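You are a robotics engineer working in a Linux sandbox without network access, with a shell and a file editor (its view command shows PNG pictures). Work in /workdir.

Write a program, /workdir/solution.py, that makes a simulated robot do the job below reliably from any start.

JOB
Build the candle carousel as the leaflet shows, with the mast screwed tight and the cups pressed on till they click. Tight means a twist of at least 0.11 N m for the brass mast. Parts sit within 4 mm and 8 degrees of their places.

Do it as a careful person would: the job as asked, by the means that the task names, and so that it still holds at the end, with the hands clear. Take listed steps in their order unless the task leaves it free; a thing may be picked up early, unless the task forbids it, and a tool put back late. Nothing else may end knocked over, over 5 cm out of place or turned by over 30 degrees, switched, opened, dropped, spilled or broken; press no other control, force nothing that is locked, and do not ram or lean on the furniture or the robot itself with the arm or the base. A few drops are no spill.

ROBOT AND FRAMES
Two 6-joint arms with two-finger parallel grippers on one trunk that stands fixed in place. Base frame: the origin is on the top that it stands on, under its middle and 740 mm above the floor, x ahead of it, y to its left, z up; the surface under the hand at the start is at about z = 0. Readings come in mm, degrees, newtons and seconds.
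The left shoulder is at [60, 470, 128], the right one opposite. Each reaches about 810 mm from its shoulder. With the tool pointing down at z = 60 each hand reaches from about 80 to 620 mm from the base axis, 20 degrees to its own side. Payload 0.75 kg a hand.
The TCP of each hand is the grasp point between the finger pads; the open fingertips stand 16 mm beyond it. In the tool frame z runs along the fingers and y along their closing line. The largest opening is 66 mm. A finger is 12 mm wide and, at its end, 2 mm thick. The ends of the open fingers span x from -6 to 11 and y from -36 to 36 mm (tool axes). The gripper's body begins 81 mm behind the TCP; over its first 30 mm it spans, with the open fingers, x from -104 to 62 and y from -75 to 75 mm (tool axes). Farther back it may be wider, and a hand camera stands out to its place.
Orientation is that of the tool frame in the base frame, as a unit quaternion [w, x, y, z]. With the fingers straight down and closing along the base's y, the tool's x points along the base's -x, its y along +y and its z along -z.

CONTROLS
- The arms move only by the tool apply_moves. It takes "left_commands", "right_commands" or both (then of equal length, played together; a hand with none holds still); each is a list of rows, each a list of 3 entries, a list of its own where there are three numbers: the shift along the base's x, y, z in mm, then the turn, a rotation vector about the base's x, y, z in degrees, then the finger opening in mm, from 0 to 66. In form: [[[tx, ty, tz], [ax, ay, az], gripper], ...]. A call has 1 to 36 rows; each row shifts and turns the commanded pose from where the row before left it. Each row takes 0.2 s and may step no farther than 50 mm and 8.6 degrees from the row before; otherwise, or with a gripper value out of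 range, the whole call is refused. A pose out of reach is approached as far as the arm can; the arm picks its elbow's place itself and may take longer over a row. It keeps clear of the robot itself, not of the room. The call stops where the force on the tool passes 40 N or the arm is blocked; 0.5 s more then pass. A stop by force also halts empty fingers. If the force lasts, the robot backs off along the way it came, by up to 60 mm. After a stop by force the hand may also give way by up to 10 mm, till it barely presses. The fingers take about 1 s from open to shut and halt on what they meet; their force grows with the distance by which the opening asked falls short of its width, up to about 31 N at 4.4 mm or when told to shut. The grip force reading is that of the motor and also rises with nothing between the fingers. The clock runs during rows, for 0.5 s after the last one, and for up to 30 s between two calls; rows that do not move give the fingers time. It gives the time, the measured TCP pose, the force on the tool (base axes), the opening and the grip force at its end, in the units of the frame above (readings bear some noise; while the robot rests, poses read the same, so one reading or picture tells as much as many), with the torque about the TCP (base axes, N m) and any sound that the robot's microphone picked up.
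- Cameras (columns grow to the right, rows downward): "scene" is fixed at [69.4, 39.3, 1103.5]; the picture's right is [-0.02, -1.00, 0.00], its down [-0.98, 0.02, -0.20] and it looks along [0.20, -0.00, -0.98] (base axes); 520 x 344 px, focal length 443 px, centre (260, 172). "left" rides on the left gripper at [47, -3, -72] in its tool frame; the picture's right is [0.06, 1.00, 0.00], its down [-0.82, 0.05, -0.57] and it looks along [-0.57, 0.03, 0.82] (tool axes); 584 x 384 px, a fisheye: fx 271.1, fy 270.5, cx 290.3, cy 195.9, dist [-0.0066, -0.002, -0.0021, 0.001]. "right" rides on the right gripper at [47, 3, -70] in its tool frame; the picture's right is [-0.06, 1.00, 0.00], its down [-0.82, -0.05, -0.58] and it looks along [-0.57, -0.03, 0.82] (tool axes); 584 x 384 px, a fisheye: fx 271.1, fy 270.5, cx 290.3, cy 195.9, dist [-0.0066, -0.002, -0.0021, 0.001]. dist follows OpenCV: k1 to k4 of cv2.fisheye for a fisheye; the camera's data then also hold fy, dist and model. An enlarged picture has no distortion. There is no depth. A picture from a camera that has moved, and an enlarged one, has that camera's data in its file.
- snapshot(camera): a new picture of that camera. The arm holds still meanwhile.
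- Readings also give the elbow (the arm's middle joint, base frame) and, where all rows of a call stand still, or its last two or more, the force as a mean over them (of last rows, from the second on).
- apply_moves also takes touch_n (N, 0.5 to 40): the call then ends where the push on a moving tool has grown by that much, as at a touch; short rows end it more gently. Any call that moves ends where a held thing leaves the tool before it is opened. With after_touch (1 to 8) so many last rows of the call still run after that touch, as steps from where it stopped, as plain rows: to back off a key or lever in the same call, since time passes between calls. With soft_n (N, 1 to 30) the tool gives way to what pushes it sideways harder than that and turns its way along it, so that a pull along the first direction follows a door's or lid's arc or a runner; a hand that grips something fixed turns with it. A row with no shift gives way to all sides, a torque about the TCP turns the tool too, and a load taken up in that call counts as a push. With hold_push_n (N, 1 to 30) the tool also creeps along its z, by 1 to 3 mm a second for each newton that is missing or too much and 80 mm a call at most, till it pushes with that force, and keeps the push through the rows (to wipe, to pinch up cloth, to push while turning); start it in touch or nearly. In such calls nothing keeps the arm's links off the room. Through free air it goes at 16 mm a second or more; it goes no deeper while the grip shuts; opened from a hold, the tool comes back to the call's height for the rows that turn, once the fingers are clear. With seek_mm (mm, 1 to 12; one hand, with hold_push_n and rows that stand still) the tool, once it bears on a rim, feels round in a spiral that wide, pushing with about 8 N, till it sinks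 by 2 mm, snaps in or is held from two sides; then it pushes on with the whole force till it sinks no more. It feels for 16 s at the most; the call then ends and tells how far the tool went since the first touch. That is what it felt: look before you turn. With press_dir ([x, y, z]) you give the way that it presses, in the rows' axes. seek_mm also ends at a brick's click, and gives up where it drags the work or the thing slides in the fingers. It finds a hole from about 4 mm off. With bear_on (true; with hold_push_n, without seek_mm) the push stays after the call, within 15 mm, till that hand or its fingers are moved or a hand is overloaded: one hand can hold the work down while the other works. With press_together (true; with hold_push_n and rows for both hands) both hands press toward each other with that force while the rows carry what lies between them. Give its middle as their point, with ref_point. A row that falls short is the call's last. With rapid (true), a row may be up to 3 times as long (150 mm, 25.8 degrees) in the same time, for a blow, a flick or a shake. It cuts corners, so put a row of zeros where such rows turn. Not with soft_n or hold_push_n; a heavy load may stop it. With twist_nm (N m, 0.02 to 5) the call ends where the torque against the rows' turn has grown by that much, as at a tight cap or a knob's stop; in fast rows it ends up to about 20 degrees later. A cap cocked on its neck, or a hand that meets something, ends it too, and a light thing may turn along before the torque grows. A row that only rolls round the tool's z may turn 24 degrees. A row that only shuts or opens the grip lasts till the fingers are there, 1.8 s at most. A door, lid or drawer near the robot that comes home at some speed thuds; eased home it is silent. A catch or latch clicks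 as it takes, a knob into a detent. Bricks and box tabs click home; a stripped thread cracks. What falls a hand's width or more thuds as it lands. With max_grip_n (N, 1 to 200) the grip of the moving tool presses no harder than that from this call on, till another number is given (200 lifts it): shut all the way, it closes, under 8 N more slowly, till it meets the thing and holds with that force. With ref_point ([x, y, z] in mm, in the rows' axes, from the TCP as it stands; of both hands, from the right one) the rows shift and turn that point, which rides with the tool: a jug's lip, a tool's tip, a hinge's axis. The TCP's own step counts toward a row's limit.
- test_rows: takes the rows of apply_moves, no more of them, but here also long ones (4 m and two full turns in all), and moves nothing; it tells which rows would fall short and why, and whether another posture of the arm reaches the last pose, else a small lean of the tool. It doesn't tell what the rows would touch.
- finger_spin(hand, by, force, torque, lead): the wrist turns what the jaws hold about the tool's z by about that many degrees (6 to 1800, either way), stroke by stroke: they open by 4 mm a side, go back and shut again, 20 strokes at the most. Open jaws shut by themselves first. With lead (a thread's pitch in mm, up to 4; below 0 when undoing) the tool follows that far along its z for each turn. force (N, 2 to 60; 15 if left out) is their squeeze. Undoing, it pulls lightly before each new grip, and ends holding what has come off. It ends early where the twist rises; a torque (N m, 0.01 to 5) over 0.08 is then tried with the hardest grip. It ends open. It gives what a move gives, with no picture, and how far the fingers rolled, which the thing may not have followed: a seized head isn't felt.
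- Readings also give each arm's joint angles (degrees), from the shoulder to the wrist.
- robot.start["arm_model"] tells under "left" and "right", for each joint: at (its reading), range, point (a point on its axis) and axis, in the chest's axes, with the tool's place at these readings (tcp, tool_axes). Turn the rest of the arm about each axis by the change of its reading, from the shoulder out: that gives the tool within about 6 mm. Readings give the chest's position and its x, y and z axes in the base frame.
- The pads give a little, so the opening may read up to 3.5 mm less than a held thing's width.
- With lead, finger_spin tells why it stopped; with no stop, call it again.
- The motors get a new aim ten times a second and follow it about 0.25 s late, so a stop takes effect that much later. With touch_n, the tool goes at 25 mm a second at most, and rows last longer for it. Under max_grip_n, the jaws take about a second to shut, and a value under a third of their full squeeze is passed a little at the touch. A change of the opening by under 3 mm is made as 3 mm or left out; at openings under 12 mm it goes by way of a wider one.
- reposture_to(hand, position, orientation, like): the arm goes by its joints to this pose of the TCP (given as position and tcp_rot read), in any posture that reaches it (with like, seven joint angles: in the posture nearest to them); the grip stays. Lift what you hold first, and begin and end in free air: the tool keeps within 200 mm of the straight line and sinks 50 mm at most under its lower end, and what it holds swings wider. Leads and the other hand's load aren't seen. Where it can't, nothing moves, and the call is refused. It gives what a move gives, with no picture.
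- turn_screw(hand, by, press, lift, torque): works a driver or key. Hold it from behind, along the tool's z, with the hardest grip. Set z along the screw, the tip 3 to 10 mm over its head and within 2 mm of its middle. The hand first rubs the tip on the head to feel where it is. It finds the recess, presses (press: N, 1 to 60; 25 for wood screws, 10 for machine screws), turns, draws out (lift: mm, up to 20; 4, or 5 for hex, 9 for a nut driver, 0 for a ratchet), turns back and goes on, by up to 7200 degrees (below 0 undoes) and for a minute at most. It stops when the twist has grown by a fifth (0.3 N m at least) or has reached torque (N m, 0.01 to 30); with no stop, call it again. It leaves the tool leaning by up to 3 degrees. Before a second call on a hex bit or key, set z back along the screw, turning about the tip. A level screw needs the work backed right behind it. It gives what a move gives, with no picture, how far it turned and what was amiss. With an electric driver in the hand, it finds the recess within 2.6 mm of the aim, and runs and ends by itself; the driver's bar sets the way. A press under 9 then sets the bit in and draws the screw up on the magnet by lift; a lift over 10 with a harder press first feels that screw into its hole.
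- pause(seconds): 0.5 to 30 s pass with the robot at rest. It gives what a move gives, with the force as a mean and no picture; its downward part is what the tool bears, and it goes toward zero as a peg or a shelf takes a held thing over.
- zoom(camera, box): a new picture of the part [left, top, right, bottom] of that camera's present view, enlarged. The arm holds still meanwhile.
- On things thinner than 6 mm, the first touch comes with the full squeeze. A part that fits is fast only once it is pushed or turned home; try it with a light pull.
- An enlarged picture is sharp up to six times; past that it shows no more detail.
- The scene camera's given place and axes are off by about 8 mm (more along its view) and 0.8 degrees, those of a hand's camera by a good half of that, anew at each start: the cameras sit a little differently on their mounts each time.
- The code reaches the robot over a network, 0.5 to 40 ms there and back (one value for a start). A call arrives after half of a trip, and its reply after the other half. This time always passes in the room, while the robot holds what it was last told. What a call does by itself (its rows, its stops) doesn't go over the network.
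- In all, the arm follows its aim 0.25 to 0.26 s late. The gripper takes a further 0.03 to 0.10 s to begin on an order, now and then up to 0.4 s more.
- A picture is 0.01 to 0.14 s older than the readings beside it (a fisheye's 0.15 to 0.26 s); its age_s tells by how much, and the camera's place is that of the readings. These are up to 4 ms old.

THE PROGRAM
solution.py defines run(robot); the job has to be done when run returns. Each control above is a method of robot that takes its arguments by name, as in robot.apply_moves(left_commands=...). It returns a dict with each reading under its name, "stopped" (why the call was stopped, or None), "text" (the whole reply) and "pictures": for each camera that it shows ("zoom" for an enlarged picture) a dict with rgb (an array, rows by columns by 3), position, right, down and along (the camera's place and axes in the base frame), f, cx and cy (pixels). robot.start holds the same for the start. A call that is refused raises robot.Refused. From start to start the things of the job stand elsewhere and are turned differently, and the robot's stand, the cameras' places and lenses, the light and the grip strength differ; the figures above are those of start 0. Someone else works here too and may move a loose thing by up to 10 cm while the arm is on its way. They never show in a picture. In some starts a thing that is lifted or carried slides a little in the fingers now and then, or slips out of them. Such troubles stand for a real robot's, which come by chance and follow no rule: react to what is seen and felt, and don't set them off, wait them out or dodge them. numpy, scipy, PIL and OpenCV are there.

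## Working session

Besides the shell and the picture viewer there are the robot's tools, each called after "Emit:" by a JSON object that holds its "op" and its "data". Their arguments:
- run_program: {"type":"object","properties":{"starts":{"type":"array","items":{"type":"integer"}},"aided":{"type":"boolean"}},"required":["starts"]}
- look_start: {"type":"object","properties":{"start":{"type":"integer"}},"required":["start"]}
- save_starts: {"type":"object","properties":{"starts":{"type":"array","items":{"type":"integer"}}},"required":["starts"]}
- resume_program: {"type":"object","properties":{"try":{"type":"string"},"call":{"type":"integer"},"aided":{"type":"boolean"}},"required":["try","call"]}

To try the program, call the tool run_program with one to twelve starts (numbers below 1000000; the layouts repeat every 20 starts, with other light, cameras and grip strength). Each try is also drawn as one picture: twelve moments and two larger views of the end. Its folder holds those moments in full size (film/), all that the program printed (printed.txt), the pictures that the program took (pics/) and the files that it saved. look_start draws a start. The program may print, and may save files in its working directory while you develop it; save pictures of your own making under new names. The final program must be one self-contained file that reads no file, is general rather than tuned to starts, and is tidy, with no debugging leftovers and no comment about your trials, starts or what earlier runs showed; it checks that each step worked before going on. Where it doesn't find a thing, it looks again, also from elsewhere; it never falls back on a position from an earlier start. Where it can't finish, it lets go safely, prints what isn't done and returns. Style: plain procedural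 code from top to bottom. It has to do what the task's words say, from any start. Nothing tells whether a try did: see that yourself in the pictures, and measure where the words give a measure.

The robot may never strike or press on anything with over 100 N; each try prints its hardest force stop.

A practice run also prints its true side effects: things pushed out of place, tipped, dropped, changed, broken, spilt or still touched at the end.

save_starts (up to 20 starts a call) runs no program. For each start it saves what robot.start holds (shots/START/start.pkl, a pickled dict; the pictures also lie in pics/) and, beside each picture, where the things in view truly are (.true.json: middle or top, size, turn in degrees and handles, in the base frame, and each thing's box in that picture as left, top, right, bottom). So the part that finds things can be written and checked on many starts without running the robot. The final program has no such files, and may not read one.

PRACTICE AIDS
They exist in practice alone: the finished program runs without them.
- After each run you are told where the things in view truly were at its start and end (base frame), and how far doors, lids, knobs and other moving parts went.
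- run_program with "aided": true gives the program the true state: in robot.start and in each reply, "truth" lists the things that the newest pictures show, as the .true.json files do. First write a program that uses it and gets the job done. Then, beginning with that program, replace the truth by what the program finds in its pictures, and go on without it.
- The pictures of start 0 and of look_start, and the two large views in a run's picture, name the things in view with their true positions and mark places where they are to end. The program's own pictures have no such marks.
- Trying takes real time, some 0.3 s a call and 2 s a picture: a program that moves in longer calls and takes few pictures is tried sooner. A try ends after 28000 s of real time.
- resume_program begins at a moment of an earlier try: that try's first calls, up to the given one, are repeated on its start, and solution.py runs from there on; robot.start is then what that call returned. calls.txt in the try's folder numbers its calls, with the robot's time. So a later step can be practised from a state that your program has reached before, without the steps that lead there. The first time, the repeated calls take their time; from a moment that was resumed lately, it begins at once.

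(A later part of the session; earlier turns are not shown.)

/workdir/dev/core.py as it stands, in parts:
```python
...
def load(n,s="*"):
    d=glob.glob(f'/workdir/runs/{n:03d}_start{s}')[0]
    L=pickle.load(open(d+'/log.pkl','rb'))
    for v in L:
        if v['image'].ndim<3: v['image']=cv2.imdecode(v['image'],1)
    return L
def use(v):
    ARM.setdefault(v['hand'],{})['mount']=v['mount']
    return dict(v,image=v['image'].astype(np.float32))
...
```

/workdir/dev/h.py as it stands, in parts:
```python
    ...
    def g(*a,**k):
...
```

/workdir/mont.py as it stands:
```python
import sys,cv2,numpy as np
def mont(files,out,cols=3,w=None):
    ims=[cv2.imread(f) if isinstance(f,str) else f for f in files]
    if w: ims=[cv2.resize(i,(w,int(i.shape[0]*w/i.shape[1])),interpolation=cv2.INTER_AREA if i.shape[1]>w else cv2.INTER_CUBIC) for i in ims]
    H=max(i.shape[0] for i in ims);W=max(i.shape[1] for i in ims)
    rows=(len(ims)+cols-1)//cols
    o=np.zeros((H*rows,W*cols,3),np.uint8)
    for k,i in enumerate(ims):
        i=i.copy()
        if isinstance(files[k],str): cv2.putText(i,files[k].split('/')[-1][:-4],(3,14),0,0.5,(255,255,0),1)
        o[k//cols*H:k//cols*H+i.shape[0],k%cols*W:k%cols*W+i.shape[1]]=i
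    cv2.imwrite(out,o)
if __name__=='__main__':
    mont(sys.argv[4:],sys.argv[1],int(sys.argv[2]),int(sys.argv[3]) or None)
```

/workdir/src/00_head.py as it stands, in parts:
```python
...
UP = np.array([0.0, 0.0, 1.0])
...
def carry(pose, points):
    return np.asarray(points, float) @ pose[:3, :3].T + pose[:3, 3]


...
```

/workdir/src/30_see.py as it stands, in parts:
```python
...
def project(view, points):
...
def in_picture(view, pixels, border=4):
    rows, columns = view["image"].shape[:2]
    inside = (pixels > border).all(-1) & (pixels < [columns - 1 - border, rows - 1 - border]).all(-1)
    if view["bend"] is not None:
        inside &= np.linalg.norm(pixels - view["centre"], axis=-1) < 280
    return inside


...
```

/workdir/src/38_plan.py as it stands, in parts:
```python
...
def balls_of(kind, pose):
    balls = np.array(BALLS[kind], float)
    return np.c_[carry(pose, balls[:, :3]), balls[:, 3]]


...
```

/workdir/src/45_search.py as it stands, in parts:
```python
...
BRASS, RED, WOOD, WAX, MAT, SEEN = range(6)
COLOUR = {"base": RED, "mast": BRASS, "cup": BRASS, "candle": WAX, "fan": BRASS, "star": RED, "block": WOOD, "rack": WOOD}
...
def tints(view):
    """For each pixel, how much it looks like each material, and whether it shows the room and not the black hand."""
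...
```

```bash
cd /workdir; cat src/60_steps*
```

```text
# ---------------------------------------------------------------- taking, carrying, letting go

def holds(hand):
    name = ARM[hand]["load"]
    return bool(name) and -4 < opening(hand) - GRIPS[THINGS[name]["kind"]]["width"] < 2.5


def find_again(name):
    """Looks for a part that isn't where it was: first close by, then all over the table."""
    pose, support = inspect(name, 25, [20, 20, 8, 12, 12, 30], 2)
    if support > 0.6:
        THINGS[name].update(pose=pose, built=False)
    else:
        del THINGS[name]
        survey()


def free_hand(hand):
    """Stands the load on the mat or, where it has slipped out, looks for it."""
    name = ARM[hand]["load"]
    if holds(hand):
        kind, held = THINGS[name]["kind"], THINGS[name]["in hand"]
        balls = obstacles([name])
        spots = [spot @ frame(axes=about(2, spin)) for spot in free_spots(name) for spin in AZIMUTHS]
        worth = [min(ease(hand, q), room(hand, q, balls, GRIPS[kind]["open"], floor_level() - 8))
                 for q in (solve(hand, spot @ inverse(held)) for spot in spots)]
        if spots and max(worth) > 0:
            set_down(hand, spots[np.argmax(worth)])
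    if ARM[hand]["load"] and not holds(hand):
        THINGS[name]["pose"], ARM[hand]["load"] = frame([*pose_of(name)[:2, 3], floor_level()]), None
        wait(hand, 3, GRIPS[THINGS[name]["kind"]]["open"])
        slide(hand, backed(tool_pose(hand), 40))
        find_again(name)
    return not ARM[hand]["load"]


def pick(hand, name, lean, azimuth):
    """Takes the part and lifts it clear. Tells whether the hand holds it."""
    thing = THINGS[name]
    grip, tilt = GRIPS[thing["kind"]], 8 if thing["kind"] in ("cup", "fan") else 3

    def goal():
        return grip_pose(thing["kind"], thing["pose"], azimuth, lean)

    ARM[hand]["grip"] = grip["open"]
    if not go(hand, backed(goal(), 50)):
        return False
    for attempt in range(4):
        wait(hand, 1)
        reach = 6 if attempt or bearers(name) else 18
        pose, support = sight(close_up(hand, extent(name), 6 + reach), name, reach, [reach / 2, reach / 2, 3, tilt, tilt, 6])
        if support < 0.5:
            slide(hand, backed(goal(), 50))
            find_again(name)
            return False
        thing["pose"] = pose
        miss = tool_pose(hand)[:3, :3].T @ miss_of(tool_pose(hand), goal(), grip["pinch"])[:3]
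        if np.all(np.abs(miss) < np.array([1.4, 1.2, 1.4]) + 0.5 * attempt):
            break
        if not attempt:
            if grip_merit(hand, thing["kind"], pose, azimuth, lean, obstacles([name, *bearers(name)])) < -2:
                return False
            slide(hand, backed(goal(), 25))
            slide(hand, backed(goal(), 8), speed=0.6)
        slide(hand, goal(), speed=0.5)
        settle(hand, goal(), grip["pinch"], 0.8, 1.0, 1.5, 5)
    thing["in hand"], thing["support"], ARM[hand]["load"] = inverse(tool_pose(hand)) @ thing["pose"], 0.0, name
    wait(hand, 1, 0, max_grip_n=grip["force"])
    wait(hand, 2)
    if holds(hand):
        sight_load(hand)
        slide(hand, moved(tool_pose(hand), 45 * unit(UP + thing["pose"][:3, 2] * [1, 1, np.sign(thing["pose"][2, 2])])), speed=0.4)
    if holds(hand):
        sight_load(hand)
    return holds(hand)


def bearers(name):
    """The things that the part stands in or on."""
    foot = pose_of(name)[:3, 3]
    return [other for other, thing in THINGS.items() if thing["built"] and other != name and thing["kind"] == ONTO[THINGS[name]["kind"]]
            and np.linalg.norm((pose_of(other)[:3, 3] - foot)[:2]) < (70 if other == "base" else 12)]


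def over(hand, seat, height):
    """The tool's pose that holds the load so high over its seat."""
    return moved(seat, height * UP) @ inverse(THINGS[ARM[hand]["load"]]["in hand"])


def above(hand, seat):
    return pose_of(ARM[hand]["load"])[2, 3] - seat[2, 3]


def hover(hand, seat, height):
    """Comes to rest with the load's foot over the seat, and notes how the arm hangs when nothing touches it."""
    arm = ARM[hand]
    slide(hand, over(hand, seat, height), speed=0.3)
    settle(hand, over(hand, seat, height), THINGS[arm["load"]]["in hand"][:3, 3])
    note_hanging(hand)


def push(hand, force):
    """Presses down with this force from where the tool is; with none, it takes all strain off the arm."""
    goal = true_joints(hand) + ARM[hand]["hanging"] + lag_for(hand, -force * UP)
    reply = play(hand, paced(hand, ARM[hand]["command"], [goal] * 3, 0.6))
    ARM[hand]["slack"] = np.zeros(6)
    return reply


def let_go(hand):
    arm = ARM[hand]
    thing = THINGS[arm["load"]]
    thing["pose"], arm["load"] = pose_of(arm["load"]), None
    wait(hand, 3, GRIPS[thing["kind"]]["open"])
    slide(hand, backed(tool_pose(hand), 50), speed=0.5)


def set_down(hand, spot):
    """Stands the load on the mat."""
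    name = ARM[hand]["load"]
    if go(hand, over(hand, spot, 40)) and holds(hand):
        sight_load(hand)
        hover(hand, spot, 5)
    else:
        return
    if holds(hand):
        slide(hand, over(hand, spot, -2), step=3, speed=0.15)
        push(hand, 4)
        push(hand, 0)
        let_go(hand)
        THINGS[name]["pose"] = spot


def fetch(kind, seat, parent):
    """Brings a loose part into a grip that serves at the seat, by way of the mat if need be.

    Returns the hand and the spin that the part gets at the seat, or None.
    """
    for _ in range(8):
        names = [name for name in named(kind) if not THINGS[name]["built"]]
        if not names:
            return None
        putting = merits(names[0], seat, [parent])
        if kind == "mast":
            putting[:, 1:] = -99
        taking = {name: merits(name, pose_of(name), bearers(name)) for name in names}
        plan, name = max((best_move(kind, taking[name], putting, GRIPS[kind]["symmetry"]), name) for name in names)
        spot = None
        if plan[0] < 4 and kind != "star":
            best = plan[0] + 2
            for place in free_spots(name):
                there = merits(name, place, [])
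                onward = best_move(kind, there, putting, AZIMUTHS.step)[0]
                first, part = max((best_move(kind, taking[part], there, AZIMUTHS.step), part) for part in names)
                if min(first[0], onward) + 0.1 * onward > best:
                    best, plan, name, spot = min(first[0], onward) + 0.1 * onward, first, part, place
        worth, hand, lean, azimuth, spin = plan
        if worth < -4:
            return None
        if pick(hand, name, lean, azimuth):
            if spot is None:
                return hand, spin
            set_down(hand, spot @ frame(axes=about(2, spin)))
        if not free_hand(hand):
            return None
    return None


# ---------------------------------------------------------------- putting together

ONTO = {"mast": "base", "cup": "base", "candle": "cup", "fan": "mast", "star": "fan"}
# how high over its seat a part first touches, and below which height it is surely in
FITS = {"mast": (9.6, 6.5), "cup": (7.5, 3.5), "candle": (18.0, 13.5), "fan": (22.0, 17.5), "star": (14.0, 12.0)}
HUB_PLAY = 2.6  # how far the fan wheel tilts freely on the needle; more than that shoves its hub off centre


def shift_carousel(change):
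    for thing in THINGS.values():
        if thing["built"]:
            thing["pose"] = change @ thing["pose"]


def sight_parent(hand, parent, reach):
    """Measures from here where the thing is that takes the load."""
    was = pose_of(parent)
    points = carry(was, [(0, 0, 155), (0, 0, 85)]) if parent == "mast" else extent(parent)
    tilt, spin = {"base": (0.2, 3), "fan": (4, 10)}.get(parent, (0.3, 0.1))
    pose, support = sight(close_up(hand, points), parent, reach, [reach, reach, 1.5, tilt, tilt, spin])
    if support > 0.55:
        shift_carousel(frame(pose[:3, 3], about(2, azimuth_of(pose[:3, 0]))) @ inverse(frame(was[:3, 3], about(2, azimuth_of(was[:3, 0]))))
                       if parent == "base" else frame(pose[:3, 3] - was[:3, 3]))
        if parent == "fan":
            free = np.degrees(pose[:2, 2]) - RUN["shoved"]
            RUN["shoved"] += unit(free) * max(np.linalg.norm(free) - HUB_PLAY, 0)
            THINGS[parent]["pose"] = pose
    return support > 0.55


def seat_on(parent, point, spin=0):
    return frame(carry(pose_of(parent), point), about(2, azimuth_of(THINGS["base"]["pose"][:3, 0]) + spin))


def insert(hand, parent, point, spin):
    """Lines the load up over its seat by sight and lowers it in. Returns the seat, or None where it won't go in."""
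    thing = THINGS[ARM[hand]["load"]]
    touch, inside = FITS[thing["kind"]]
    if not go(hand, over(hand, seat_on(parent, point, spin), touch + 28)):
        return None
    drift = np.zeros(3)
    for attempt in range(9):
        wait(hand, 1)
        if not holds(hand):
            return None
        sight_load(hand)
        sight_parent(hand, parent, 4 if attempt else 12)
        seat = seat_on(parent, point, spin)
        if attempt:
            aim = moved(seat, (2.5 if parent == "mast" else 0.9) * (attempt > 3) * heading(140 * attempt) - drift)
            hover(hand, aim, touch + 2)
            deeper = over(hand, aim, inside - 3.5)
            slide(hand, deeper, step=3, speed=0.15)
            for _ in range(2):
                if above(hand, seat) > inside:
                    nudge(hand, deeper, thing["in hand"][:3, 3])
            if above(hand, seat) <= inside and holds(hand):
                sight_load(hand)
                if above(hand, seat) <= inside + 1:
                    return seat
            if not holds(hand):
                return None
            drift = 0.7 * drift + 0.4 * np.clip(pose_of(ARM[hand]["load"])[:3, 3] - seat[:3, 3], -2.5, 2.5) * [1, 1, 0]
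            push(hand, 0)
        slide(hand, over(hand, seat, touch + 10), speed=0.4)
    return None


def roll(hand, to, step, **options):
    start = ARM[hand]["command"]
    count = max(1, int(np.ceil(abs(to - start[5]) / step)))
    return play(hand, list(np.linspace(start, [*start[:5], to], count + 1)[1:]), **options)


def twist_felt(hand):
    return -np.dot(RUN["read"][hand + "_wrist_torque"], read_pose(hand)[:3, 2])


def regrip_mast(hand):
    """Opens, rolls the wrist back and takes hold of the mast again, on its axis."""
    arm, mast = ARM[hand], THINGS["mast"]
    push(hand, 0)
    mast["pose"], arm["load"] = frame(pose_of("mast")[:3, 3]), None
    wait(hand, 2, 34)
    if not arm["anchored"]:
        anchor(hand)
    roll(hand, -150, 20)
    pose, support = sight(close_up(hand, extent("mast")), "mast", 5, [3, 3, 3, 0.5, 0.5, 1])
    if support > 0.4:
        mast["pose"] = frame(pose[:3, 3], mast["pose"][:3, :3])
    goal = grip_pose("mast", mast["pose"], azimuth_of(tool_pose(hand)[:3, 1]) - 90, 0)
    settle(hand, goal, GRIPS["mast"]["pinch"], 0.5, 3.0, 0.6, 5)
    note_hanging(hand)
    mast["in hand"], arm["load"] = inverse(tool_pose(hand)) @ mast["pose"], "mast"
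    wait(hand, 1, 0, max_grip_n=15)
    wait(hand, 1)


def screw_tight(hand):
    """Turns the mast down stroke by stroke and tightens it. Tells whether the twist was reached."""
    arm = ARM[hand]
    for _ in range(10):
        push(hand, 10)
        if roll(hand, 150, 12, twist_nm=0.07)["stopped"] and holds(hand):
            if arm["command"][5] > 115:
                regrip_mast(hand)
            wait(hand, 2, 0, max_grip_n=200)
            push(hand, 10)
            twists = [0.0]
            while len(twists) < 13 and min(twists[-2:]) < 0.18:
                roll(hand, arm["command"][5] + 3, 1.5)
                twists.append(twist_felt(hand))
            if max(np.convolve(twists, np.ones(3) / 3, "same")) > 0.135 or min(twists[-2:]) >= 0.18:
                return True
        if not holds(hand):
            return False
        regrip_mast(hand)
    return False


def press_home(hand, seat):
    """Presses the cup on, harder and harder, till it clicks."""
    for force in (8, 14, 19, 24, 29, 34):
        reply = push(hand, force)
        if "snap" in reply["text"] or "click" in reply["text"]:
            return True
        if reply["stopped"] or above(hand, seat) > FITS["cup"][1] + 1:
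            break
    return False


def balance_star(hand, seat):
    """Lowers the star's pin to the hole's floor and steers it till the wheel hangs level with its hub centred.

    A wheel whose hub sits off the needle's middle tips over under the star, so the pin shoves the hub back.
    """
    offset = np.zeros(3)
    for step in range(24):
        nudge(hand, over(hand, moved(seat, offset), 1.5), THINGS["star"]["in hand"][:3, 3])
        wait(hand, 1)
        if not holds(hand) or not sight_parent(hand, "fan", 4):
            return
        fan, pin = pose_of("fan"), pose_of("star")[:3, 3]
        wanted = -HUB_PLAY * unit(RUN["shoved"]) * (np.linalg.norm(RUN["shoved"]) > 0.6 + 0.01 * step)
        miss = wanted - np.degrees(fan[:2, 2])
        if not wanted.any() and np.linalg.norm(miss) < 1.3 + 0.06 * step and pin[2] - carry(fan, 26 * UP)[2] < 3.2:
            return
        offset[:2] = (pin - seat[:3, 3])[:2] + 0.3 * miss
        offset *= min(1, 2.5 / (np.linalg.norm(offset) + 1e-9))


def mount(kind, parent, point):
    """One step of the leaflet. Returns the name of the part that sits in its place, or None."""
    for _ in range(12 if kind == "star" else 6):
        fetched = fetch(kind, seat_on(parent, point), parent)
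        if not fetched:
            return None
        hand, spin = fetched
        name = ARM[hand]["load"]
        seat = insert(hand, parent, point, spin)
        if seat is not None:
            if kind == "mast":
                fast = screw_tight(hand)
            elif kind == "cup":
                fast = press_home(hand, seat)
            elif kind == "star":
                fast = not balance_star(hand, seat)
            else:
                slide(hand, over(hand, seat, -0.5), step=3, speed=0.15)
                fast = not push(hand, 3)["stopped"]
            if holds(hand):
                if kind != "star":
                    push(hand, 0)
                let_go(hand)
                if fast and sits(hand, name, parent, point, spin):
                    return name
        if not free_hand(hand):
            return None
    return None


def sits(hand, name, parent, point, spin):
    """Checks by sight that the part is in its place."""
    wait(hand, 1)
    if name == "mast":
        pose, support = inspect("base", 25, [20, 20, 0.5, 0.1, 0.1, 40])
        if support > 0.6:
            THINGS["base"]["pose"] = frame(pose[:3, 3], about(2, azimuth_of(pose[:3, 0])))
    else:
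        sight_parent(hand, parent, 5)
    seat = THINGS[name]["pose"] = seat_on(parent, point, spin)
    leeway, tilt = [3, 3, 4, 4, 4, 10], turn_of(swing(UP, pose_of(parent)[:3, 2]))
    level = name != "star" or np.linalg.norm(tilt) < 2
    if not level:
        THINGS[name]["pose"] = frame(seat[:3, 3], turn(2 * tilt) @ seat[:3, :3])
        RUN["shoved"] = unit(pose_of(parent)[:2, 2]) * max(np.linalg.norm(tilt) - HUB_PLAY, 1.2)
    pose, support = sight(close_up(hand, extent(name)), name, 6, leeway)
    if support < 0.45 or level and not in_place(pose, seat):
        pose, support = inspect(name, 10, leeway)
    if support < 0.45:
        find_again(name)
    elif level and in_place(pose, seat):
        THINGS[name].update(pose=pose if name == "fan" else seat, built=True)
    else:
        THINGS[name]["pose"] = pose
    return name in THINGS and THINGS[name]["built"]


def in_place(pose, seat):
    return np.linalg.norm(pose[:3, 3] - seat[:3, 3]) < 3.5 and angle_between(pose[:3, 2], UP) < 5.5


def hardest_first(kind, seats):
    """The seats in the order of how little room each leaves the hands once the others are taken."""
    def room_at(seat):
        name = named(kind)[0]
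        others = [balls_of(kind, seat_on(*other)) for other in seats if other is not seat]
        balls = np.vstack([obstacles([name, seat[0]]), *others])
        hands = [hand for hand in HANDS if any(np.linalg.norm(pose_of(part)[:3, 3] - SHOULDER[hand]) < 600 for part in named(kind))]
        return max(grip_merit(hand, kind, seat_on(*seat), azimuth, lean, balls)
                   for hand in hands or HANDS for lean in LEANS for azimuth in AZIMUTHS)
    return sorted(seats, key=room_at)


def build():
    """Goes through the leaflet's steps and returns what is left undone."""
    if not calibrate():
        return "the base was not found"
    missing = [name for name in survey() if name not in HOLDER.values()]
    if missing:
        return "not found: " + ", ".join(missing)
    if not mount("mast", "base", 14.4 * UP):
        return "the mast is not screwed on; no cups, candles, fan wheel or star"
    for parent, point in hardest_first("cup", [("base", peg + 14.2 * UP) for peg in PEGS]):
        if not mount("cup", parent, point):
            return "not all cups are pressed on; no candles, fan wheel or star"
    for parent, point in hardest_first("candle", [(cup, 11 * UP) for cup in named("cup")]):
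        if not mount("candle", parent, point):
            return "not all candles are in their cups; no fan wheel or star"
    if not mount("fan", "mast", 128 * UP):
        return "the fan wheel is not on the mast; no star"
    if not mount("star", "fan", 26 * UP):
        return "the star is not on the fan wheel"
    return None


def run(robot):
    RUN.update(robot=robot, read=robot.start, floor=175.0, shoved=np.zeros(2))
    undone = build()
    for hand in HANDS:
        park(hand)
    print("Not done: " + undone if undone else "The carousel is built.")
```

```bash
cd /workdir; ls dev; cat dev/h.py; echo ------; cat dev/core.py; echo ------; cat dev/sv.py; echo -----; cat dev/s3.py; echo ----; cat dev/e9.py
```

```text
armcal.py
basefits.pkl
cal_base.py
cal_base2.py
core.py
dims.py
e1.py
e2.py
e3.py
e4.py
e5.py
e6.py
e7.py
e8.py
e9.py
ed.py
fing.py
fing2.py
h.py
harness.py
j1.py
kin0.py
ld.py
lib0.py
s1.py
s2.py
s3.py
st.py
st2.py
sum.py
sv.py
t.py
t2.py
t3.py
v.py
vis0.py
x.py


# ---- dev harness
import pickle,time,functools,traceback,os
np.set_printoptions(suppress=True,precision=1,linewidth=200)
LOG=[]; T0=time.time(); OUT=[]; DEPTH=[0]
def note(*a):
    OUT.append('%4d '%RUN.get('n',0)+'  '*DEPTH[0]+' '.join(str(x) for x in a))
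_view_of=view_of
def view_of(hand,picture):
    v=_view_of(hand,picture)
    LOG.append(dict(v,image=cv2.imencode('.png',picture['rgb'])[1],tag=RUN.get('tag',''),mount=ARM[hand]['mount'],truth=RUN.get('truth'),n=RUN.get('n',0),things={k:dict(t) for k,t in THINGS.items()},load=ARM[hand]['load'],tool=tool_pose(hand)))
    return v
_call=call
def call(name,**a):
    r=_call(name,**a); RUN['n']=RUN.get('n',0)+1
    if 'truth' in r: RUN['truth']=r['truth']
    extra=[l for l in r['text'].split('\n') if l and not l.startswith(('left_','right_','clock','chest','right joints','left joints','taken','head pan','stops so far','hardest press')) and 'has an f' not in l]
    if extra: note('!!',name,extra)
    return r
def truth(kind,near):
    key={'candle':'chime','base':'iron'}.get(kind,kind)
    c=[t for t in RUN.get('truth') or [] if key in t['name']]
    c.sort(key=lambda t:np.linalg.norm(np.array(t['centre'])-near))
    return '%s y%d t%d z%d'%([int(x) for x in c[0]['centre']],c[0]['yaw'],c[0]['tilt'],c[0]['foot_top_z'][0]) if c else ''
def state():
    RUN.setdefault('states',{})[RUN['n']]=pickle.dumps((ARM if 0 else {h:{k:(x if k!='lens' else dict(x,image=np.zeros((384,584,0)))) for k,x in ARM[h].items()} for h in HANDS},THINGS,{k:RUN[k] for k in ('floor','mat') if k in RUN}))
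def restore(robot,folder,n):
    a,t,r=pickle.loads(pickle.load(open('/workdir/runs/%s/states.pkl'%folder,'rb'))[n]); ARM.update(a); THINGS.update(t); RUN.update(r,robot=robot,read=robot.start,truth=robot.start.get('truth'),n=n)
def short(x):
    if isinstance(x,np.ndarray): return str(twist_of(x)) if x.shape==(4,4) else str(x)
    if isinstance(x,float): return '%.2f'%x
    if isinstance(x,(tuple,list)): return '('+' '.join(short(y) for y in x[:12])+')'
    if isinstance(x,dict): return '.'
    return str(x)
def traced(name,enter=False,more=None,save=False):
    f=globals()[name]
    def g(*a,**k):
        if save: state()
        if enter: note('>',name,short(a)); DEPTH[0]+=1; tag=RUN.get('tag'); RUN['tag']=name
        pre=more(None,None,*a) if more else None
        try: r=f(*a,**k)
        finally:
            if enter: DEPTH[0]-=1; RUN['tag']=tag
        text=more((r,),pre,*a) if more else short(r)
        if text is not None: note('<' if enter else ' ',name,text)
        return r
    globals()[name]=g
_locate=locate
def locate(views,model,*a,**k):
    r=_locate(views,model,*a,**k)
    kind=[n for n,m in SHAPES.items() if m[0] is model[0]]
    for e in LOG[-3:]:
        if kind and any(e['joints'] is v['joints'] for v in views): e.setdefault('fits',[]).append((kind[0],r[0],r[1]))
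    return r
def m_sight(r,pre,view,name,*a):
    if r is None: return pose_of(name)
    p,s=r[0]; return '#%d %s %.2f d%s tilt %.1f at %s  %s'%(len(LOG)-1,name,s,p[:3,3]-pre[:3,3],angle_between(p[:3,2],UP),p[:3,3],truth(THINGS[name]['kind'],p[:3,3]+[0,0,25]))
def m_load(r,pre,h):
    n=ARM[h]['load']
    if r is None: return pose_of(n)
    p=pose_of(n); return '#%d %.2f d%s turn %.1f tilt %.1f open %.1f  %s'%(len(LOG)-1,r[0],p[:3,3]-pre[:3,3],angle_between(p[:3,2],pre[:3,2]),angle_between(p[:3,2],UP),opening(h),truth(THINGS[n]['kind'],p[:3,3]+[0,0,25]))
def rel(h):
    if not ARM[h]['load'] or 'seat' not in RUN: return ''
    p=pose_of(ARM[h]['load']); return 'at %s tilt %s'%(p[:3,3]-RUN['seat'][:3,3],np.degrees(p[:2,2]))
def m_above(r,pre,h,seat):
    RUN['seat']=seat
    if r is not None and RUN.get('last above')!=RUN['n']: RUN['last above']=RUN['n']; return rel(h)
def m_hover(r,pre,h,seat,z):
    RUN['seat']=seat
    return RUN['n'] if r is None else '%s calls %d'%(rel(h),RUN['n']-pre)
for n in ('calibrate','survey','mount','fetch','set_down','screw_tight','press_home','sits','find_again','inspect','free_hand','pick','insert','let_go'):
    traced(n,True,save=n in('mount','insert','find_again','sits','screw_tight'))
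traced('sight',more=m_sight); traced('sight_load',more=m_load); traced('above',more=m_above); traced('hover',more=m_hover)
traced('push',more=lambda r,pre,h,F: r and 'F%d %s %s'%(F,rel(h),RUN['read'][h+'_force']))
traced('roll',more=lambda r,pre,h,*a: r and 'j5 %.0f twist %.3f open %.1f tcp %s %s %s'%(ARM[h]['command'][5],twist_felt(h),opening(h),tool_pose(h)[:3,3],truth('base',0),truth('mast',0)))
traced('travel',more=lambda r,pre,h,goal,*a: r and (None if r[0] else 'FAILED %s %s'%(h,short(goal))))
traced('search',more=lambda r,pre,v,kind: r and '%s %s %s'%(kind,short(r[0]),truth(kind,r[0][0][:3,3]) if r[0][0] is not None else ''))
traced('sight_base',more=lambda r,pre,h,rough: r and '%s %s'%(h,short(r[0][1:])))
traced('find_mount'); traced('adjust')
def guarded(f,robot):
    try: f(robot)
    except BaseException: note(traceback.format_exc()); print('CRASH',traceback.format_exc()[-300:])
    if RUN.get('truth') is not None:
        T=robot.snapshot(camera='scene').get('truth') or []; m=[t for t in T if 'mast' in t['name']]
        note('FINAL',' | '.join('%s %s t%d z%d'%(t['name'].split()[-1],[int(a-b) for a,b in zip(t['centre'][:2],m[0]['centre'])] if m and 'mast' not in t['name'] else t['centre'],t['tilt'],t['centre'][2])+(' y%d'%t['yaw'] if 'base' in t['name'] or 'star' in t['name'] else '') for t in T if 'leaf' not in t['name'] and 'board' not in t['name']))
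    note('end: real',round(time.time()-T0),'clock',RUN['read']['clock'])
    open('log.txt','w').write('\n'.join(OUT)+'\n'); pickle.dump(LOG,open('log.pkl','wb')); pickle.dump(RUN.get('states',{}),open('states.pkl','wb'))
_run=run
def run(robot):
    RUN['truth']=robot.start.get('truth'); guarded(_run,robot)
------
import glob,pickle,sys
sys.path.insert(0,'/workdir')
from mont import mont
exec(''.join(open(f).read() for f in sorted(glob.glob('/workdir/src/*.py'))))
np.set_printoptions(suppress=True,precision=2,linewidth=200)
def load(n,s="*"):
    d=glob.glob(f'/workdir/runs/{n:03d}_start{s}')[0]
    L=pickle.load(open(d+'/log.pkl','rb'))
    for v in L:
        if v['image'].ndim<3: v['image']=cv2.imdecode(v['image'],1)
    return L
def use(v):
    ARM.setdefault(v['hand'],{})['mount']=v['mount']
    return dict(v,image=v['image'].astype(np.float32))
def draw(v,model,pose,screens=(),scale=1.0,im=None,color=None):
    if im is None: im=cv2.resize(np.ascontiguousarray(v['image'][:,:,::-1]).astype(np.uint8),None,fx=scale,fy=scale,interpolation=cv2.INTER_CUBIC)
    p,t,w=outline(v,model,pose,screens)
    if len(p):
        px,n=pixel_normals(v,pose,p,t); off,st=nearest_edges(v,px,n,1.5)
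        for u,o,s in zip(px,off,st): cv2.circle(im,tuple(np.round(((u+.5)*scale-.5)*8).astype(int)),8,color or ((0,255,0) if abs(o)<0.9 and s>0.02 else (255,255,0)),-1,cv2.LINE_AA,3)
    return im
def raw(v,model,pose):
    eye=carry(inverse(pose),v['pose'][:3,3])
    parts=[turned_outline(s,eye,1.0) if 'profile' in s else (s['points'],s['tangents'],np.ones(len(s['points']))) for s in model]
    return eye,[np.concatenate(c) for c in zip(*parts)]
def fitshape(views,shape,par,free,pose,spreads=(10,8,6,4,3,2,2,1.5,1.5),own=None,leeway=(0.6,0.6,0.6,0.3,0.3,0.3),common=(5,5,5,0.01,0.01,0.01),screens=lambda v:[]):
    par=dict(par); own=own or [pose.copy() for v in views]; n=len(views); k=len(free)
    for sp in spreads:
        H=np.zeros((k+6*n+6,)*2); g=np.zeros(k+6*n+6); model=shape(par); tot=[]
        for i,(v,P) in enumerate(zip(views,own)):
            v=use(v)
            eye,(p,t,w)=raw(v,model,P)
            keep=in_picture(v,project(v,carry(P,p)))&~hides(model,p,eye)
            for s,pl in screens(v): keep&=~hides(s,carry(inverse(pl)@P,p),carry(inverse(pl),v['pose'][:3,3]))
            px,nn=pixel_normals(v,P,p[keep],t[keep]); off,st=nearest_edges(v,px,nn,sp); J=np.zeros((len(px),len(g)))
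            for j,f in enumerate(free):
                for e in (1e-3,-1e-3,1e-5):
                    p2=raw(v,shape({**par,f:par[f]+e}),P)[1][0]
                    if len(p2)==len(p): J[:,j]=((project(v,carry(P,p2[keep]))-px)*nn).sum(1)/e; break
            for j in range(6): J[:,k+6*i+j]=((project(v,carry(P@twist(np.eye(6)[j]*.01),p[keep]))-px)*nn).sum(1)/.01
            ww=w[keep]*np.minimum(st/.04,1)/(1+(off/(0.7*sp))**2)**2
            H+=J.T@(ww[:,None]*J); g+=J.T@(ww*off); tot.append(np.mean((abs(off)<.9)&(st>.02)))
            d=twist_of(inverse(pose)@P); A=np.zeros((6,len(g))); A[:,k+6*i:k+6*i+6]=np.eye(6); A[:,-6:]=-np.eye(6); S=9/np.square(leeway)
            H+=A.T@(S[:,None]*A); g-=A.T@(S*d)
        H[range(k),range(k)]+=sp**2*2; H[range(-6,0),range(-6,0)]+=9/np.square(common)
        x=np.linalg.solve(H,g)
        for j,f in enumerate(free): par[f]+=x[j]
        own=[P@twist(x[k+6*i:k+6*i+6]) for i,P in enumerate(own)]; pose=pose@twist(x[-6:])
    print({a:round(float(b),2) for a,b in par.items()}); print('pose',twist_of(pose),'sup',np.round(tot,2))
    for P in own: print('   ',twist_of(inverse(pose)@P))
    return par,pose,own,[draw(use(v),shape(par),P,screens(use(v))) for v,P in zip(views,own)]
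------
from core import *
def setup(run,start):
    L=load(run,start); V=[v for v in L if v['tag']=='survey'][:12]
    V=[v for v in V if v['n']<V[0]['n']+30]
    THINGS.clear(); THINGS.update({k:dict(t) for k,t in V[0]['things'].items()})
    for h in HANDS: ARM[h]={'load':None}
    T={}
    for v in V:
        for t in v['truth'] or []: T[(t['name'],tuple(t['centre']))]=t
    return [use(v) for v in V],list(T.values())
-----
from sv import *
V,T=setup(30,15)
for score,place in likely_places(V,'mast',stances('mast'),3):
    middle = balls_of('mast', place)[:, :3].mean(0)
    pixels = [project(view, middle) for view in V]
    near = [view for view, (x, y) in zip(V, pixels) if in_picture(view, np.array([x, y]), 20) and tints(view)[int(y) - 12:int(y) + 13, int(x) - 12:int(x) + 13, SEEN].mean() > 0.8]
    near = sorted(near, key=lambda view: np.linalg.norm(view["pose"][:3, 3] - middle))[:4]
    pose,sup=locate(near, SHAPES['mast'], [place], 12, (place, place, [12, 12, 0.5, 1,1, 60]),[], 0.5, 2)
    print(score,place[:3,3],sup,len(near),[v['pose'][:3,3] for v in near])
----

def drop(kind,seat,parent,rs):
    f=fetch(kind,seat,parent)
    if not f: note('EXP nofetch',kind); return
    hand,spin=f; name=ARM[hand]['load']
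    park(HANDS[hand=='left'])
    if not ARM[hand]['anchored']: anchor(hand)
    path=route(hand,over(hand,seat@frame(axes=about(2,spin)),FITS[kind][0]+28))
    if not path: return
    k=max(1,int(rs.uniform(0.1,0.8)*len(path)))
    follow(hand,path[:k]); p=pose_of(name)
    r=follow(hand,path[k:k+3] or path[-1:],0.5,grip=GRIPS[kind]['open']); wait(hand,8)
    ARM[hand]['load']=None; del THINGS[name]
    slide(hand,moved(tool_pose(hand),[0,0,max(0,230-tool_pose(hand)[2,3])])); park(hand)
    T=RUN['robot'].snapshot(camera='scene')['truth']
    note('EXP drop',name,p[:3,3],[(t['centre'],t['tilt']) for t in T if {'candle':'chime'}.get(kind,kind) in t['name']])
def exp(robot):
    RUN.update(robot=robot, read=robot.start, floor=175.0, shoved=np.zeros(2))
    rs=np.random.default_rng(int(abs(robot.start['pictures']['scene']['position'][0])*10))
    calibrate(); survey()
    built=rs.uniform()<0.7
    if built:
        mount('mast','base',14.4*UP); mount('fan','mast',128*UP)
        n0=RUN['n']
        while RUN['n']<n0+260:
            r=mount('star','fan',26*UP); note('EXP done',r,truth('wheel',0)[-8:]+truth('star',0)[-8:])
            if not r: break
            THINGS['star']['built']=False
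    base=THINGS['base']['pose']
    if built:
        f=fetch('star',seat_on('fan',26*UP),'fan')
        if f:
            hand=f[0]; go(hand,moved(tool_pose(hand),[-60,130*SIDE[hand],-rs.uniform(0,80)])); wait(hand,8,32); ARM[hand]['load']=None; del THINGS['star']; park(hand)
    else:
        drop('star',frame(carry(base,168*UP)),'base',rs); drop('fan',frame(carry(base,142*UP)),'base',rs); drop('mast',seat_on('base',14.4*UP),'base',rs)
    for k in range(3): drop('candle',seat_on('base',PEGS[k]+25*UP),'base',rs)
    for k in range(3): drop('cup',seat_on('base',PEGS[k]+14.2*UP),'base',rs)
    park('left'); park('right'); state(); note('EXP dropped all')
    RUN['floor']=175.0; RUN['tag']='after'
    for hand in HANDS:
        for x, y, azimuth, lean in SURVEY:
            if look_from(hand, viewpoint(hand, [x, SIDE[hand] * y, 10], -SIDE[hand] * azimuth, lean, 370)): snapshot(hand)
    park('left'); park('right')
```

```bash
cd /workdir; cat dev/e8.py; echo -----; cat dev/sum.py; echo ----; cat dev/t.py; echo ----; cat dev/t3.py; echo; cat dev/v.py; ls runs | awk -F_ '{print $1}' | sort | uniq -c | tail -12; du -sh runs; df -h . | tail -1; ls runs/034_start15
```

```text
def exp(robot):
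    restore(robot,'031_start6',243); hand='left'
    seat=insert(hand,'fan',26*UP,0)
    # face-on by the other hand
    tgt=carry(seat,22*UP); u=tool_pose(hand)[:3,1]; best=None
    for lean in (60,70,50,40):
      for az in range(-180,180,10):
        for d in (200,240):
            p=viewpoint('right',tgt,az,lean,d)
            if p is not None and room('right',solve('right',p),np.array(arm_balls('left')),66)>10:
                sc=abs(unit(tgt-carry(p,ARM['right']['mount'][:3,3]))@u)
                if best is None or sc>best[0]: best=(sc,p,az,lean,d)
    note('EXP view',best and (best[0],best[2:]))
    if best and travel('right',best[1]):
        wait('right',1)
        v=close_up('right',np.vstack([extent('star'),carry(pose_of('fan'),[(0,0,20)])])); note('EXP',short(sight(v,'star',8,[5,5,5,4,4,4])))
        v=close_up('right',extent('fan')); note('EXP',short(sight(v,'fan',8,[5,5,5,4,4,4])))
        v=close_up('right',extent('mast'))
    pin=carry(THINGS['star']['in hand'],3*UP)
    def st():
        wait(hand,1); sight_parent(hand,'fan',4); f=pose_of('fan')
        return true_joints(hand),carry(tool_pose(hand),pin),carry(f,11*UP),np.degrees(f[:2,2])
    np.set_printoptions(precision=2)
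    a=st()
    for d in [(0.5,0),(0.5,0),(0.5,0),(-0.5,0),(-0.5,0),(-1,0),(-0.5,0),(1,0),(0,0.5),(0,0.5),(0,0.5),(0,-0.5),(0,-1),(0,-0.5),(0,-0.5),(0,1),(0.7,0.7),(-0.7,-0.7),(-0.7,0.7),(0.7,-0.7)]:
        q=true_joints(hand)
        J=np.array([(carry(chain(hand,q+0.01*np.eye(6)[i])[0],pin)-carry(chain(hand,q)[0],pin))[:2]/0.01 for i in (3,4)]).T
        dq=np.zeros(6); dq[3:5]=np.linalg.solve(J,d)
        follow(hand,[q+dq]); b=st()
        note('EXP want',d,'dq',dq[3:5],'got',b[0]-a[0],'pin',b[1]-a[1],'f11',(b[2]-a[2])[:2],'tilt',b[3]); a=b
def run(robot):
    RUN['truth']=robot.start.get('truth'); guarded(exp,robot)
-----
import sys,glob,re
run=int(sys.argv[1]); only=sys.argv[2:]
for d in sorted(glob.glob('/workdir/runs/%03d_start*'%run),key=lambda d:int(d.split('start')[1])):
    if only and d.split('start')[1] not in only: continue
    try: L=[re.sub(r'\s+',' ',l).strip() for l in open(d+'/log.txt')]
    except Exception: print(d,'no log'); continue
    print('==',d.split('/')[-1],open(d+'/printed.txt').read().strip()[-90:],L[-1])
    hov=0; picks=[]
    for l in L:
        if '> insert' in l: hov=0; what=l
        if ' hover ' in l: hov+=1
        if '< insert' in l and (hov>1 or 'None' in l): print('  ',what[:40],'hovers',hov,'None' in l and 'FAILED' or '')
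        m=re.search(r'sight_load #\d+ (\S+) d\[(.*?)\] turn (\S+)',l)
        if m and (float(m[1])<0.55 or max(abs(float(x)) for x in m[2].split())>4.5 or float(m[3])>7): print('  ',l[:130])
        m=re.search(r' sight #\d+ .*? (\d\.\d\d) d\[(.*?)\]',l)
        if m and (float(m[1])<0.55 or max(abs(float(x)) for x in m[2].split())>8): print('  ',l[:130])
        if ('!!' in l and 'heard: snap' not in l and 'torque grew' not in l) or any(k in l for k in ('FAILED','> find_again','> set_down','sits False','pick False','tight False','home False','Traceback','Error','fetch None')): print('  ',l.replace('; the commanded pose is now the measured one','')[:150])
        if 'FINAL' in l:
            parts=l.split('FINAL ')[-1].split(' | '); out=[]
            for p in parts:
                m=re.match(r'(\w+) \[(.*?)\] t(\d+) z(\d+)',p)
                if not m: continue
                z={'candle':72,'wheel':171,'star':207,'mast':98,'cup':38,'base':21}.get(m[1])
                if z is None: continue
                if m[1] in('star','wheel','base') or abs(int(m[4])-z)>1 or int(m[3])>3: out.append(p)
            print('   FINAL',len(parts),' | '.join(out))
----
from core import *
import time,re
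L=open('../view/truth.txt').read()
def scene(n):
    blk=re.split(r'\n(?=\d+\n)','\n'+L)[n+1]; THINGS.clear(); c={}
    for l in blk.split('\n')[1:]:
        m=re.match(r'\s+(.*?) (\[.*?\]) (\[.*?\]) (\S+) (\S+) (\[.*\])',l)
        if not m: continue
        nm,ce,ft=m[1],eval(m[2]),eval(m[6])
        for key,kind in {'mast':'mast','cup':'cup','chime':'candle','fan':'fan','star':'star','iron':'base'}.items():
            if key in nm:
                c[kind]=c.get(kind,0)+1
                THINGS[kind if kind not in('cup','candle') else '%s %d'%(kind,c[kind])]={'kind':kind,'pose':frame([*ce[:2],max(ft[0],0)])}
    THINGS['rack']={'kind':'rack','pose':moved(THINGS['base']['pose'],[70,-200,0])}
    THINGS['block']={'kind':'block','pose':moved(THINGS['base']['pose'],[-90,240,0])}
    RUN['read']={}
    for h,s in (('left',1),('right',-1)):
        ARM[h]={'errors':np.zeros(8),'load':None}
        P=frame([330,s*560,300],tool_axes(0,0)); x,y,z,w=Rotation.from_matrix(P[:3,:3]).as_quat()
        RUN['read'][h+'_position']=P[:3,3]; RUN['read'][h+'_tcp_rot']=[w,x,y,z]; RUN['read'][h+'_gripper_width']=66
def tab(t): return '   '.join(h[0]+': '+' '.join('%3d/%4d'%(max(t[h,l][0],-9),t[h,l][1]) for l in LEANS) for h in HANDS)
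if __name__=='__main__':
  for n in eval(sys.argv[1]):
    scene(n); B=THINGS['base']['pose']; print(n,B[:3,3]); t0=time.time()
    seq=[('mast',[0,0,14.4],['base'],['base'])]+[('cup %d'%(k+1),PEGS[k]+13*UP,[],['base']) for k in range(3)]+[('candle %d'%(k+1),PEGS[k]+25*UP,[],[]) for k in range(3)]+[('fan',[0,0,142],[],['mast']),('star',[0,0,168],[],[])]
    for name,seat,w1,w2 in seq:
        az=AZIMUTHS if name!='star' else (-90,90)
        print('  %-9s pick '%name,tab(best_grips(name,THINGS[name]['pose'],w1,az)))
        S=B@frame(seat)
        print('  %-9s place'%name,tab(best_grips(name,S,w2,az))); THINGS[name]['pose']=S
    print(time.time()-t0)
----
from t import *
for n in eval(sys.argv[1]):
    scene(n); t0=time.time(); o=[]
    RUN['floor']=35; RUN['mat']=((GRID[...,0]>THINGS['base']['pose'][0,3]-165)&(GRID[...,0]<THINGS['base']['pose'][0,3]+145))*1.0
    for k,t in THINGS.items(): t['built']=k=='base'
    import t as M
    G=fetch.__globals__
    def pick(h,name,lean,az): ARM[h]['load']=None; G['_n']=name; o.append('%s %s%d/%d'%(name.replace('candle','cn'),h[0],lean,az)); return True
    def set_down(h,spot): THINGS[G['_n']]['pose']=spot; o.append('VIA%s'%(spot[:2,3]-THINGS['base']['pose'][:2,3]).round()); return True
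    bm=G.setdefault('_bm',G['best_move']); W=[]
    def best_move(*a): r=bm(*a); W.append(r); return r
    G.update(pick=pick,set_down=set_down,best_move=best_move)
    def mount(kind,parent,point):
        r=fetch(kind,seat_on(parent,point),parent)
        if not r: o.append('FAIL '+kind); return
        k=len([x for x in named(kind) if not THINGS[x]['built']])
        THINGS[G['_n']].update(pose=seat_on(parent,point),built=True); o.append('s%d w%.0f |'%(r[1],max(W[-k:])[0]))
    mount('mast','base',14.4*UP)
    for p in hardest_first("cup", [("base", peg + 14.2 * UP) for peg in PEGS]): mount('cup',*p)
    for p in hardest_first("candle", [(cup, 11 * UP) for cup in named("cup")]): mount('candle',*p)
    mount('fan','mast',128*UP); mount('star','fan',26*UP)
    print(n,THINGS['base']['pose'][:2,3],' '.join(o),'%.0fs'%(time.time()-t0),flush=True)

from core import *
def vw(run,start,idx,out='a',cols=4,w=480,names=None):
    L=load(run,start); ims=[]
    for i in idx:
        if i>=len(L): break
        v=use(L[i]); nxt=L[min(i+1,len(L)-1)]
        im=np.ascontiguousarray(L[i]['image'][:,:,::-1])
        for name,pose,sup in L[i].get('fits',[]):
            im=draw(v,SHAPES[name.split()[0]],pose,im=im); cv2.putText(im,'%s %.2f'%(name,sup),(5,575-28*[f[0] for f in L[i]['fits']].index(name)),0,.9,(255,255,0),2)
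        cv2.putText(im,'%d n%d %s'%(i,v['n'],v['tag']),(5,28),0,.9,(255,255,0),2); ims.append(im)
    mont(ims,'../view/%s.png'%out,cols,w); print(len(L))
if __name__=='__main__':
    vw(int(sys.argv[1]),sys.argv[2],eval(sys.argv[3]),cols=int(sys.argv[4]) if len(sys.argv)>4 else 4,w=int(sys.argv[5]) if len(sys.argv)>5 else 440)
      1 023
      1 024
      1 025
      1 026
      1 027
     12 028
      6 029
     12 030
      8 031
      1 032
      8 033
     10 034
8.2G	runs
/dev/vda        252G  9.6G   72G  12% /
calls.txt
film
film.png
log.pkl
log.txt
pics
printed.txt
solution.py
states.pkl
```

```bash
cd /workdir/dev; cat > c1.py <<'EOF'
from core import *
import collections
def coloured(view,kind,pose):
    px=project(view,balls_of(kind,pose)[:,:3]); px=px[in_picture(view,px)].astype(int)
    if not len(px): return 0
    t=tints(view)[px[:,1],px[:,0]]
    return t[:,COLOUR[kind]].sum()/(t[:,SEEN].sum()+.5)
R=collections.defaultdict(list)
for run,starts in ((34,None),(30,None)):
  for d in sorted(glob.glob('/workdir/runs/%03d_start*'%run))[:10]:
    s=d.split('start')[1]; L=pickle.load(open(d+'/log.pkl','rb')); seen=collections.Counter()
    for i,v in enumerate(L):
        if v['tag'] not in ('inspect','pick') or not v.get('fits') or v['load']: continue
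        kind,pose,sup=v['fits'][-1]
        if kind=='base': continue
        seen[kind,v['tag']]+=1
        if v['tag']=='pick' and seen[kind,'pick']>2: continue
        v=use(dict(v,image=cv2.imdecode(v['image'],1)))
        c=coloured(v,kind,pose)
        key={'candle':'chime'}.get(kind,kind); T=[t for t in v['truth'] or [] if key in t['name']]
        mid=carry(pose,{'mast':75,'cup':14.5,'candle':38,'fan':20,'star':30}[kind]*UP)
        e=min([np.linalg.norm(mid-t['centre']) for t in T] or [999])
        R[kind,v['tag']].append((sup,c,e))
        if v['tag']=='inspect' and e>12: print(run,s,i,kind,'%.2f col %.2f err %.0f'%(sup,c,e))
for k,x in sorted(R.items()):
    x=np.array(x); g=x[x[:,2]<12]
    if len(g): print(k,len(g),'sup',np.percentile(g[:,0],[0,10,50]),'col',np.percentile(g[:,1],[0,10,50]))
EOF
python3 c1.py
```

```text
34 15 39 mast 0.22 col 0.31 err 309
34 15 40 mast 0.31 col 0.30 err 320
30 13 64 cup 0.37 col 0.76 err 55
30 15 31 mast 0.20 col 0.33 err 307
30 15 32 mast 0.30 col 0.31 err 320
('candle', 'inspect') 2 sup [0.93 0.93 0.94] col [0.48 0.5  0.59]
('candle', 'pick') 36 sup [0.74 0.82 0.87] col [0.05 0.14 0.54]
('cup', 'inspect') 1 sup [0.84 0.84 0.84] col [0.95 0.95 0.95]
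('cup', 'pick') 23 sup [0.77 0.81 0.84] col [0.53 0.84 0.95]
('fan', 'pick') 34 sup [0.71 0.76 0.82] col [0.57 0.69 0.8 ]
('mast', 'pick') 36 sup [0.76 0.8  0.85] col [0.51 0.55 0.67]
('star', 'inspect') 24 sup [0.59 0.62 0.67] col [0.79 0.8  0.8 ]
('star', 'pick') 34 sup [0.71 0.75 0.81] col [0.53 0.54 0.83]
```

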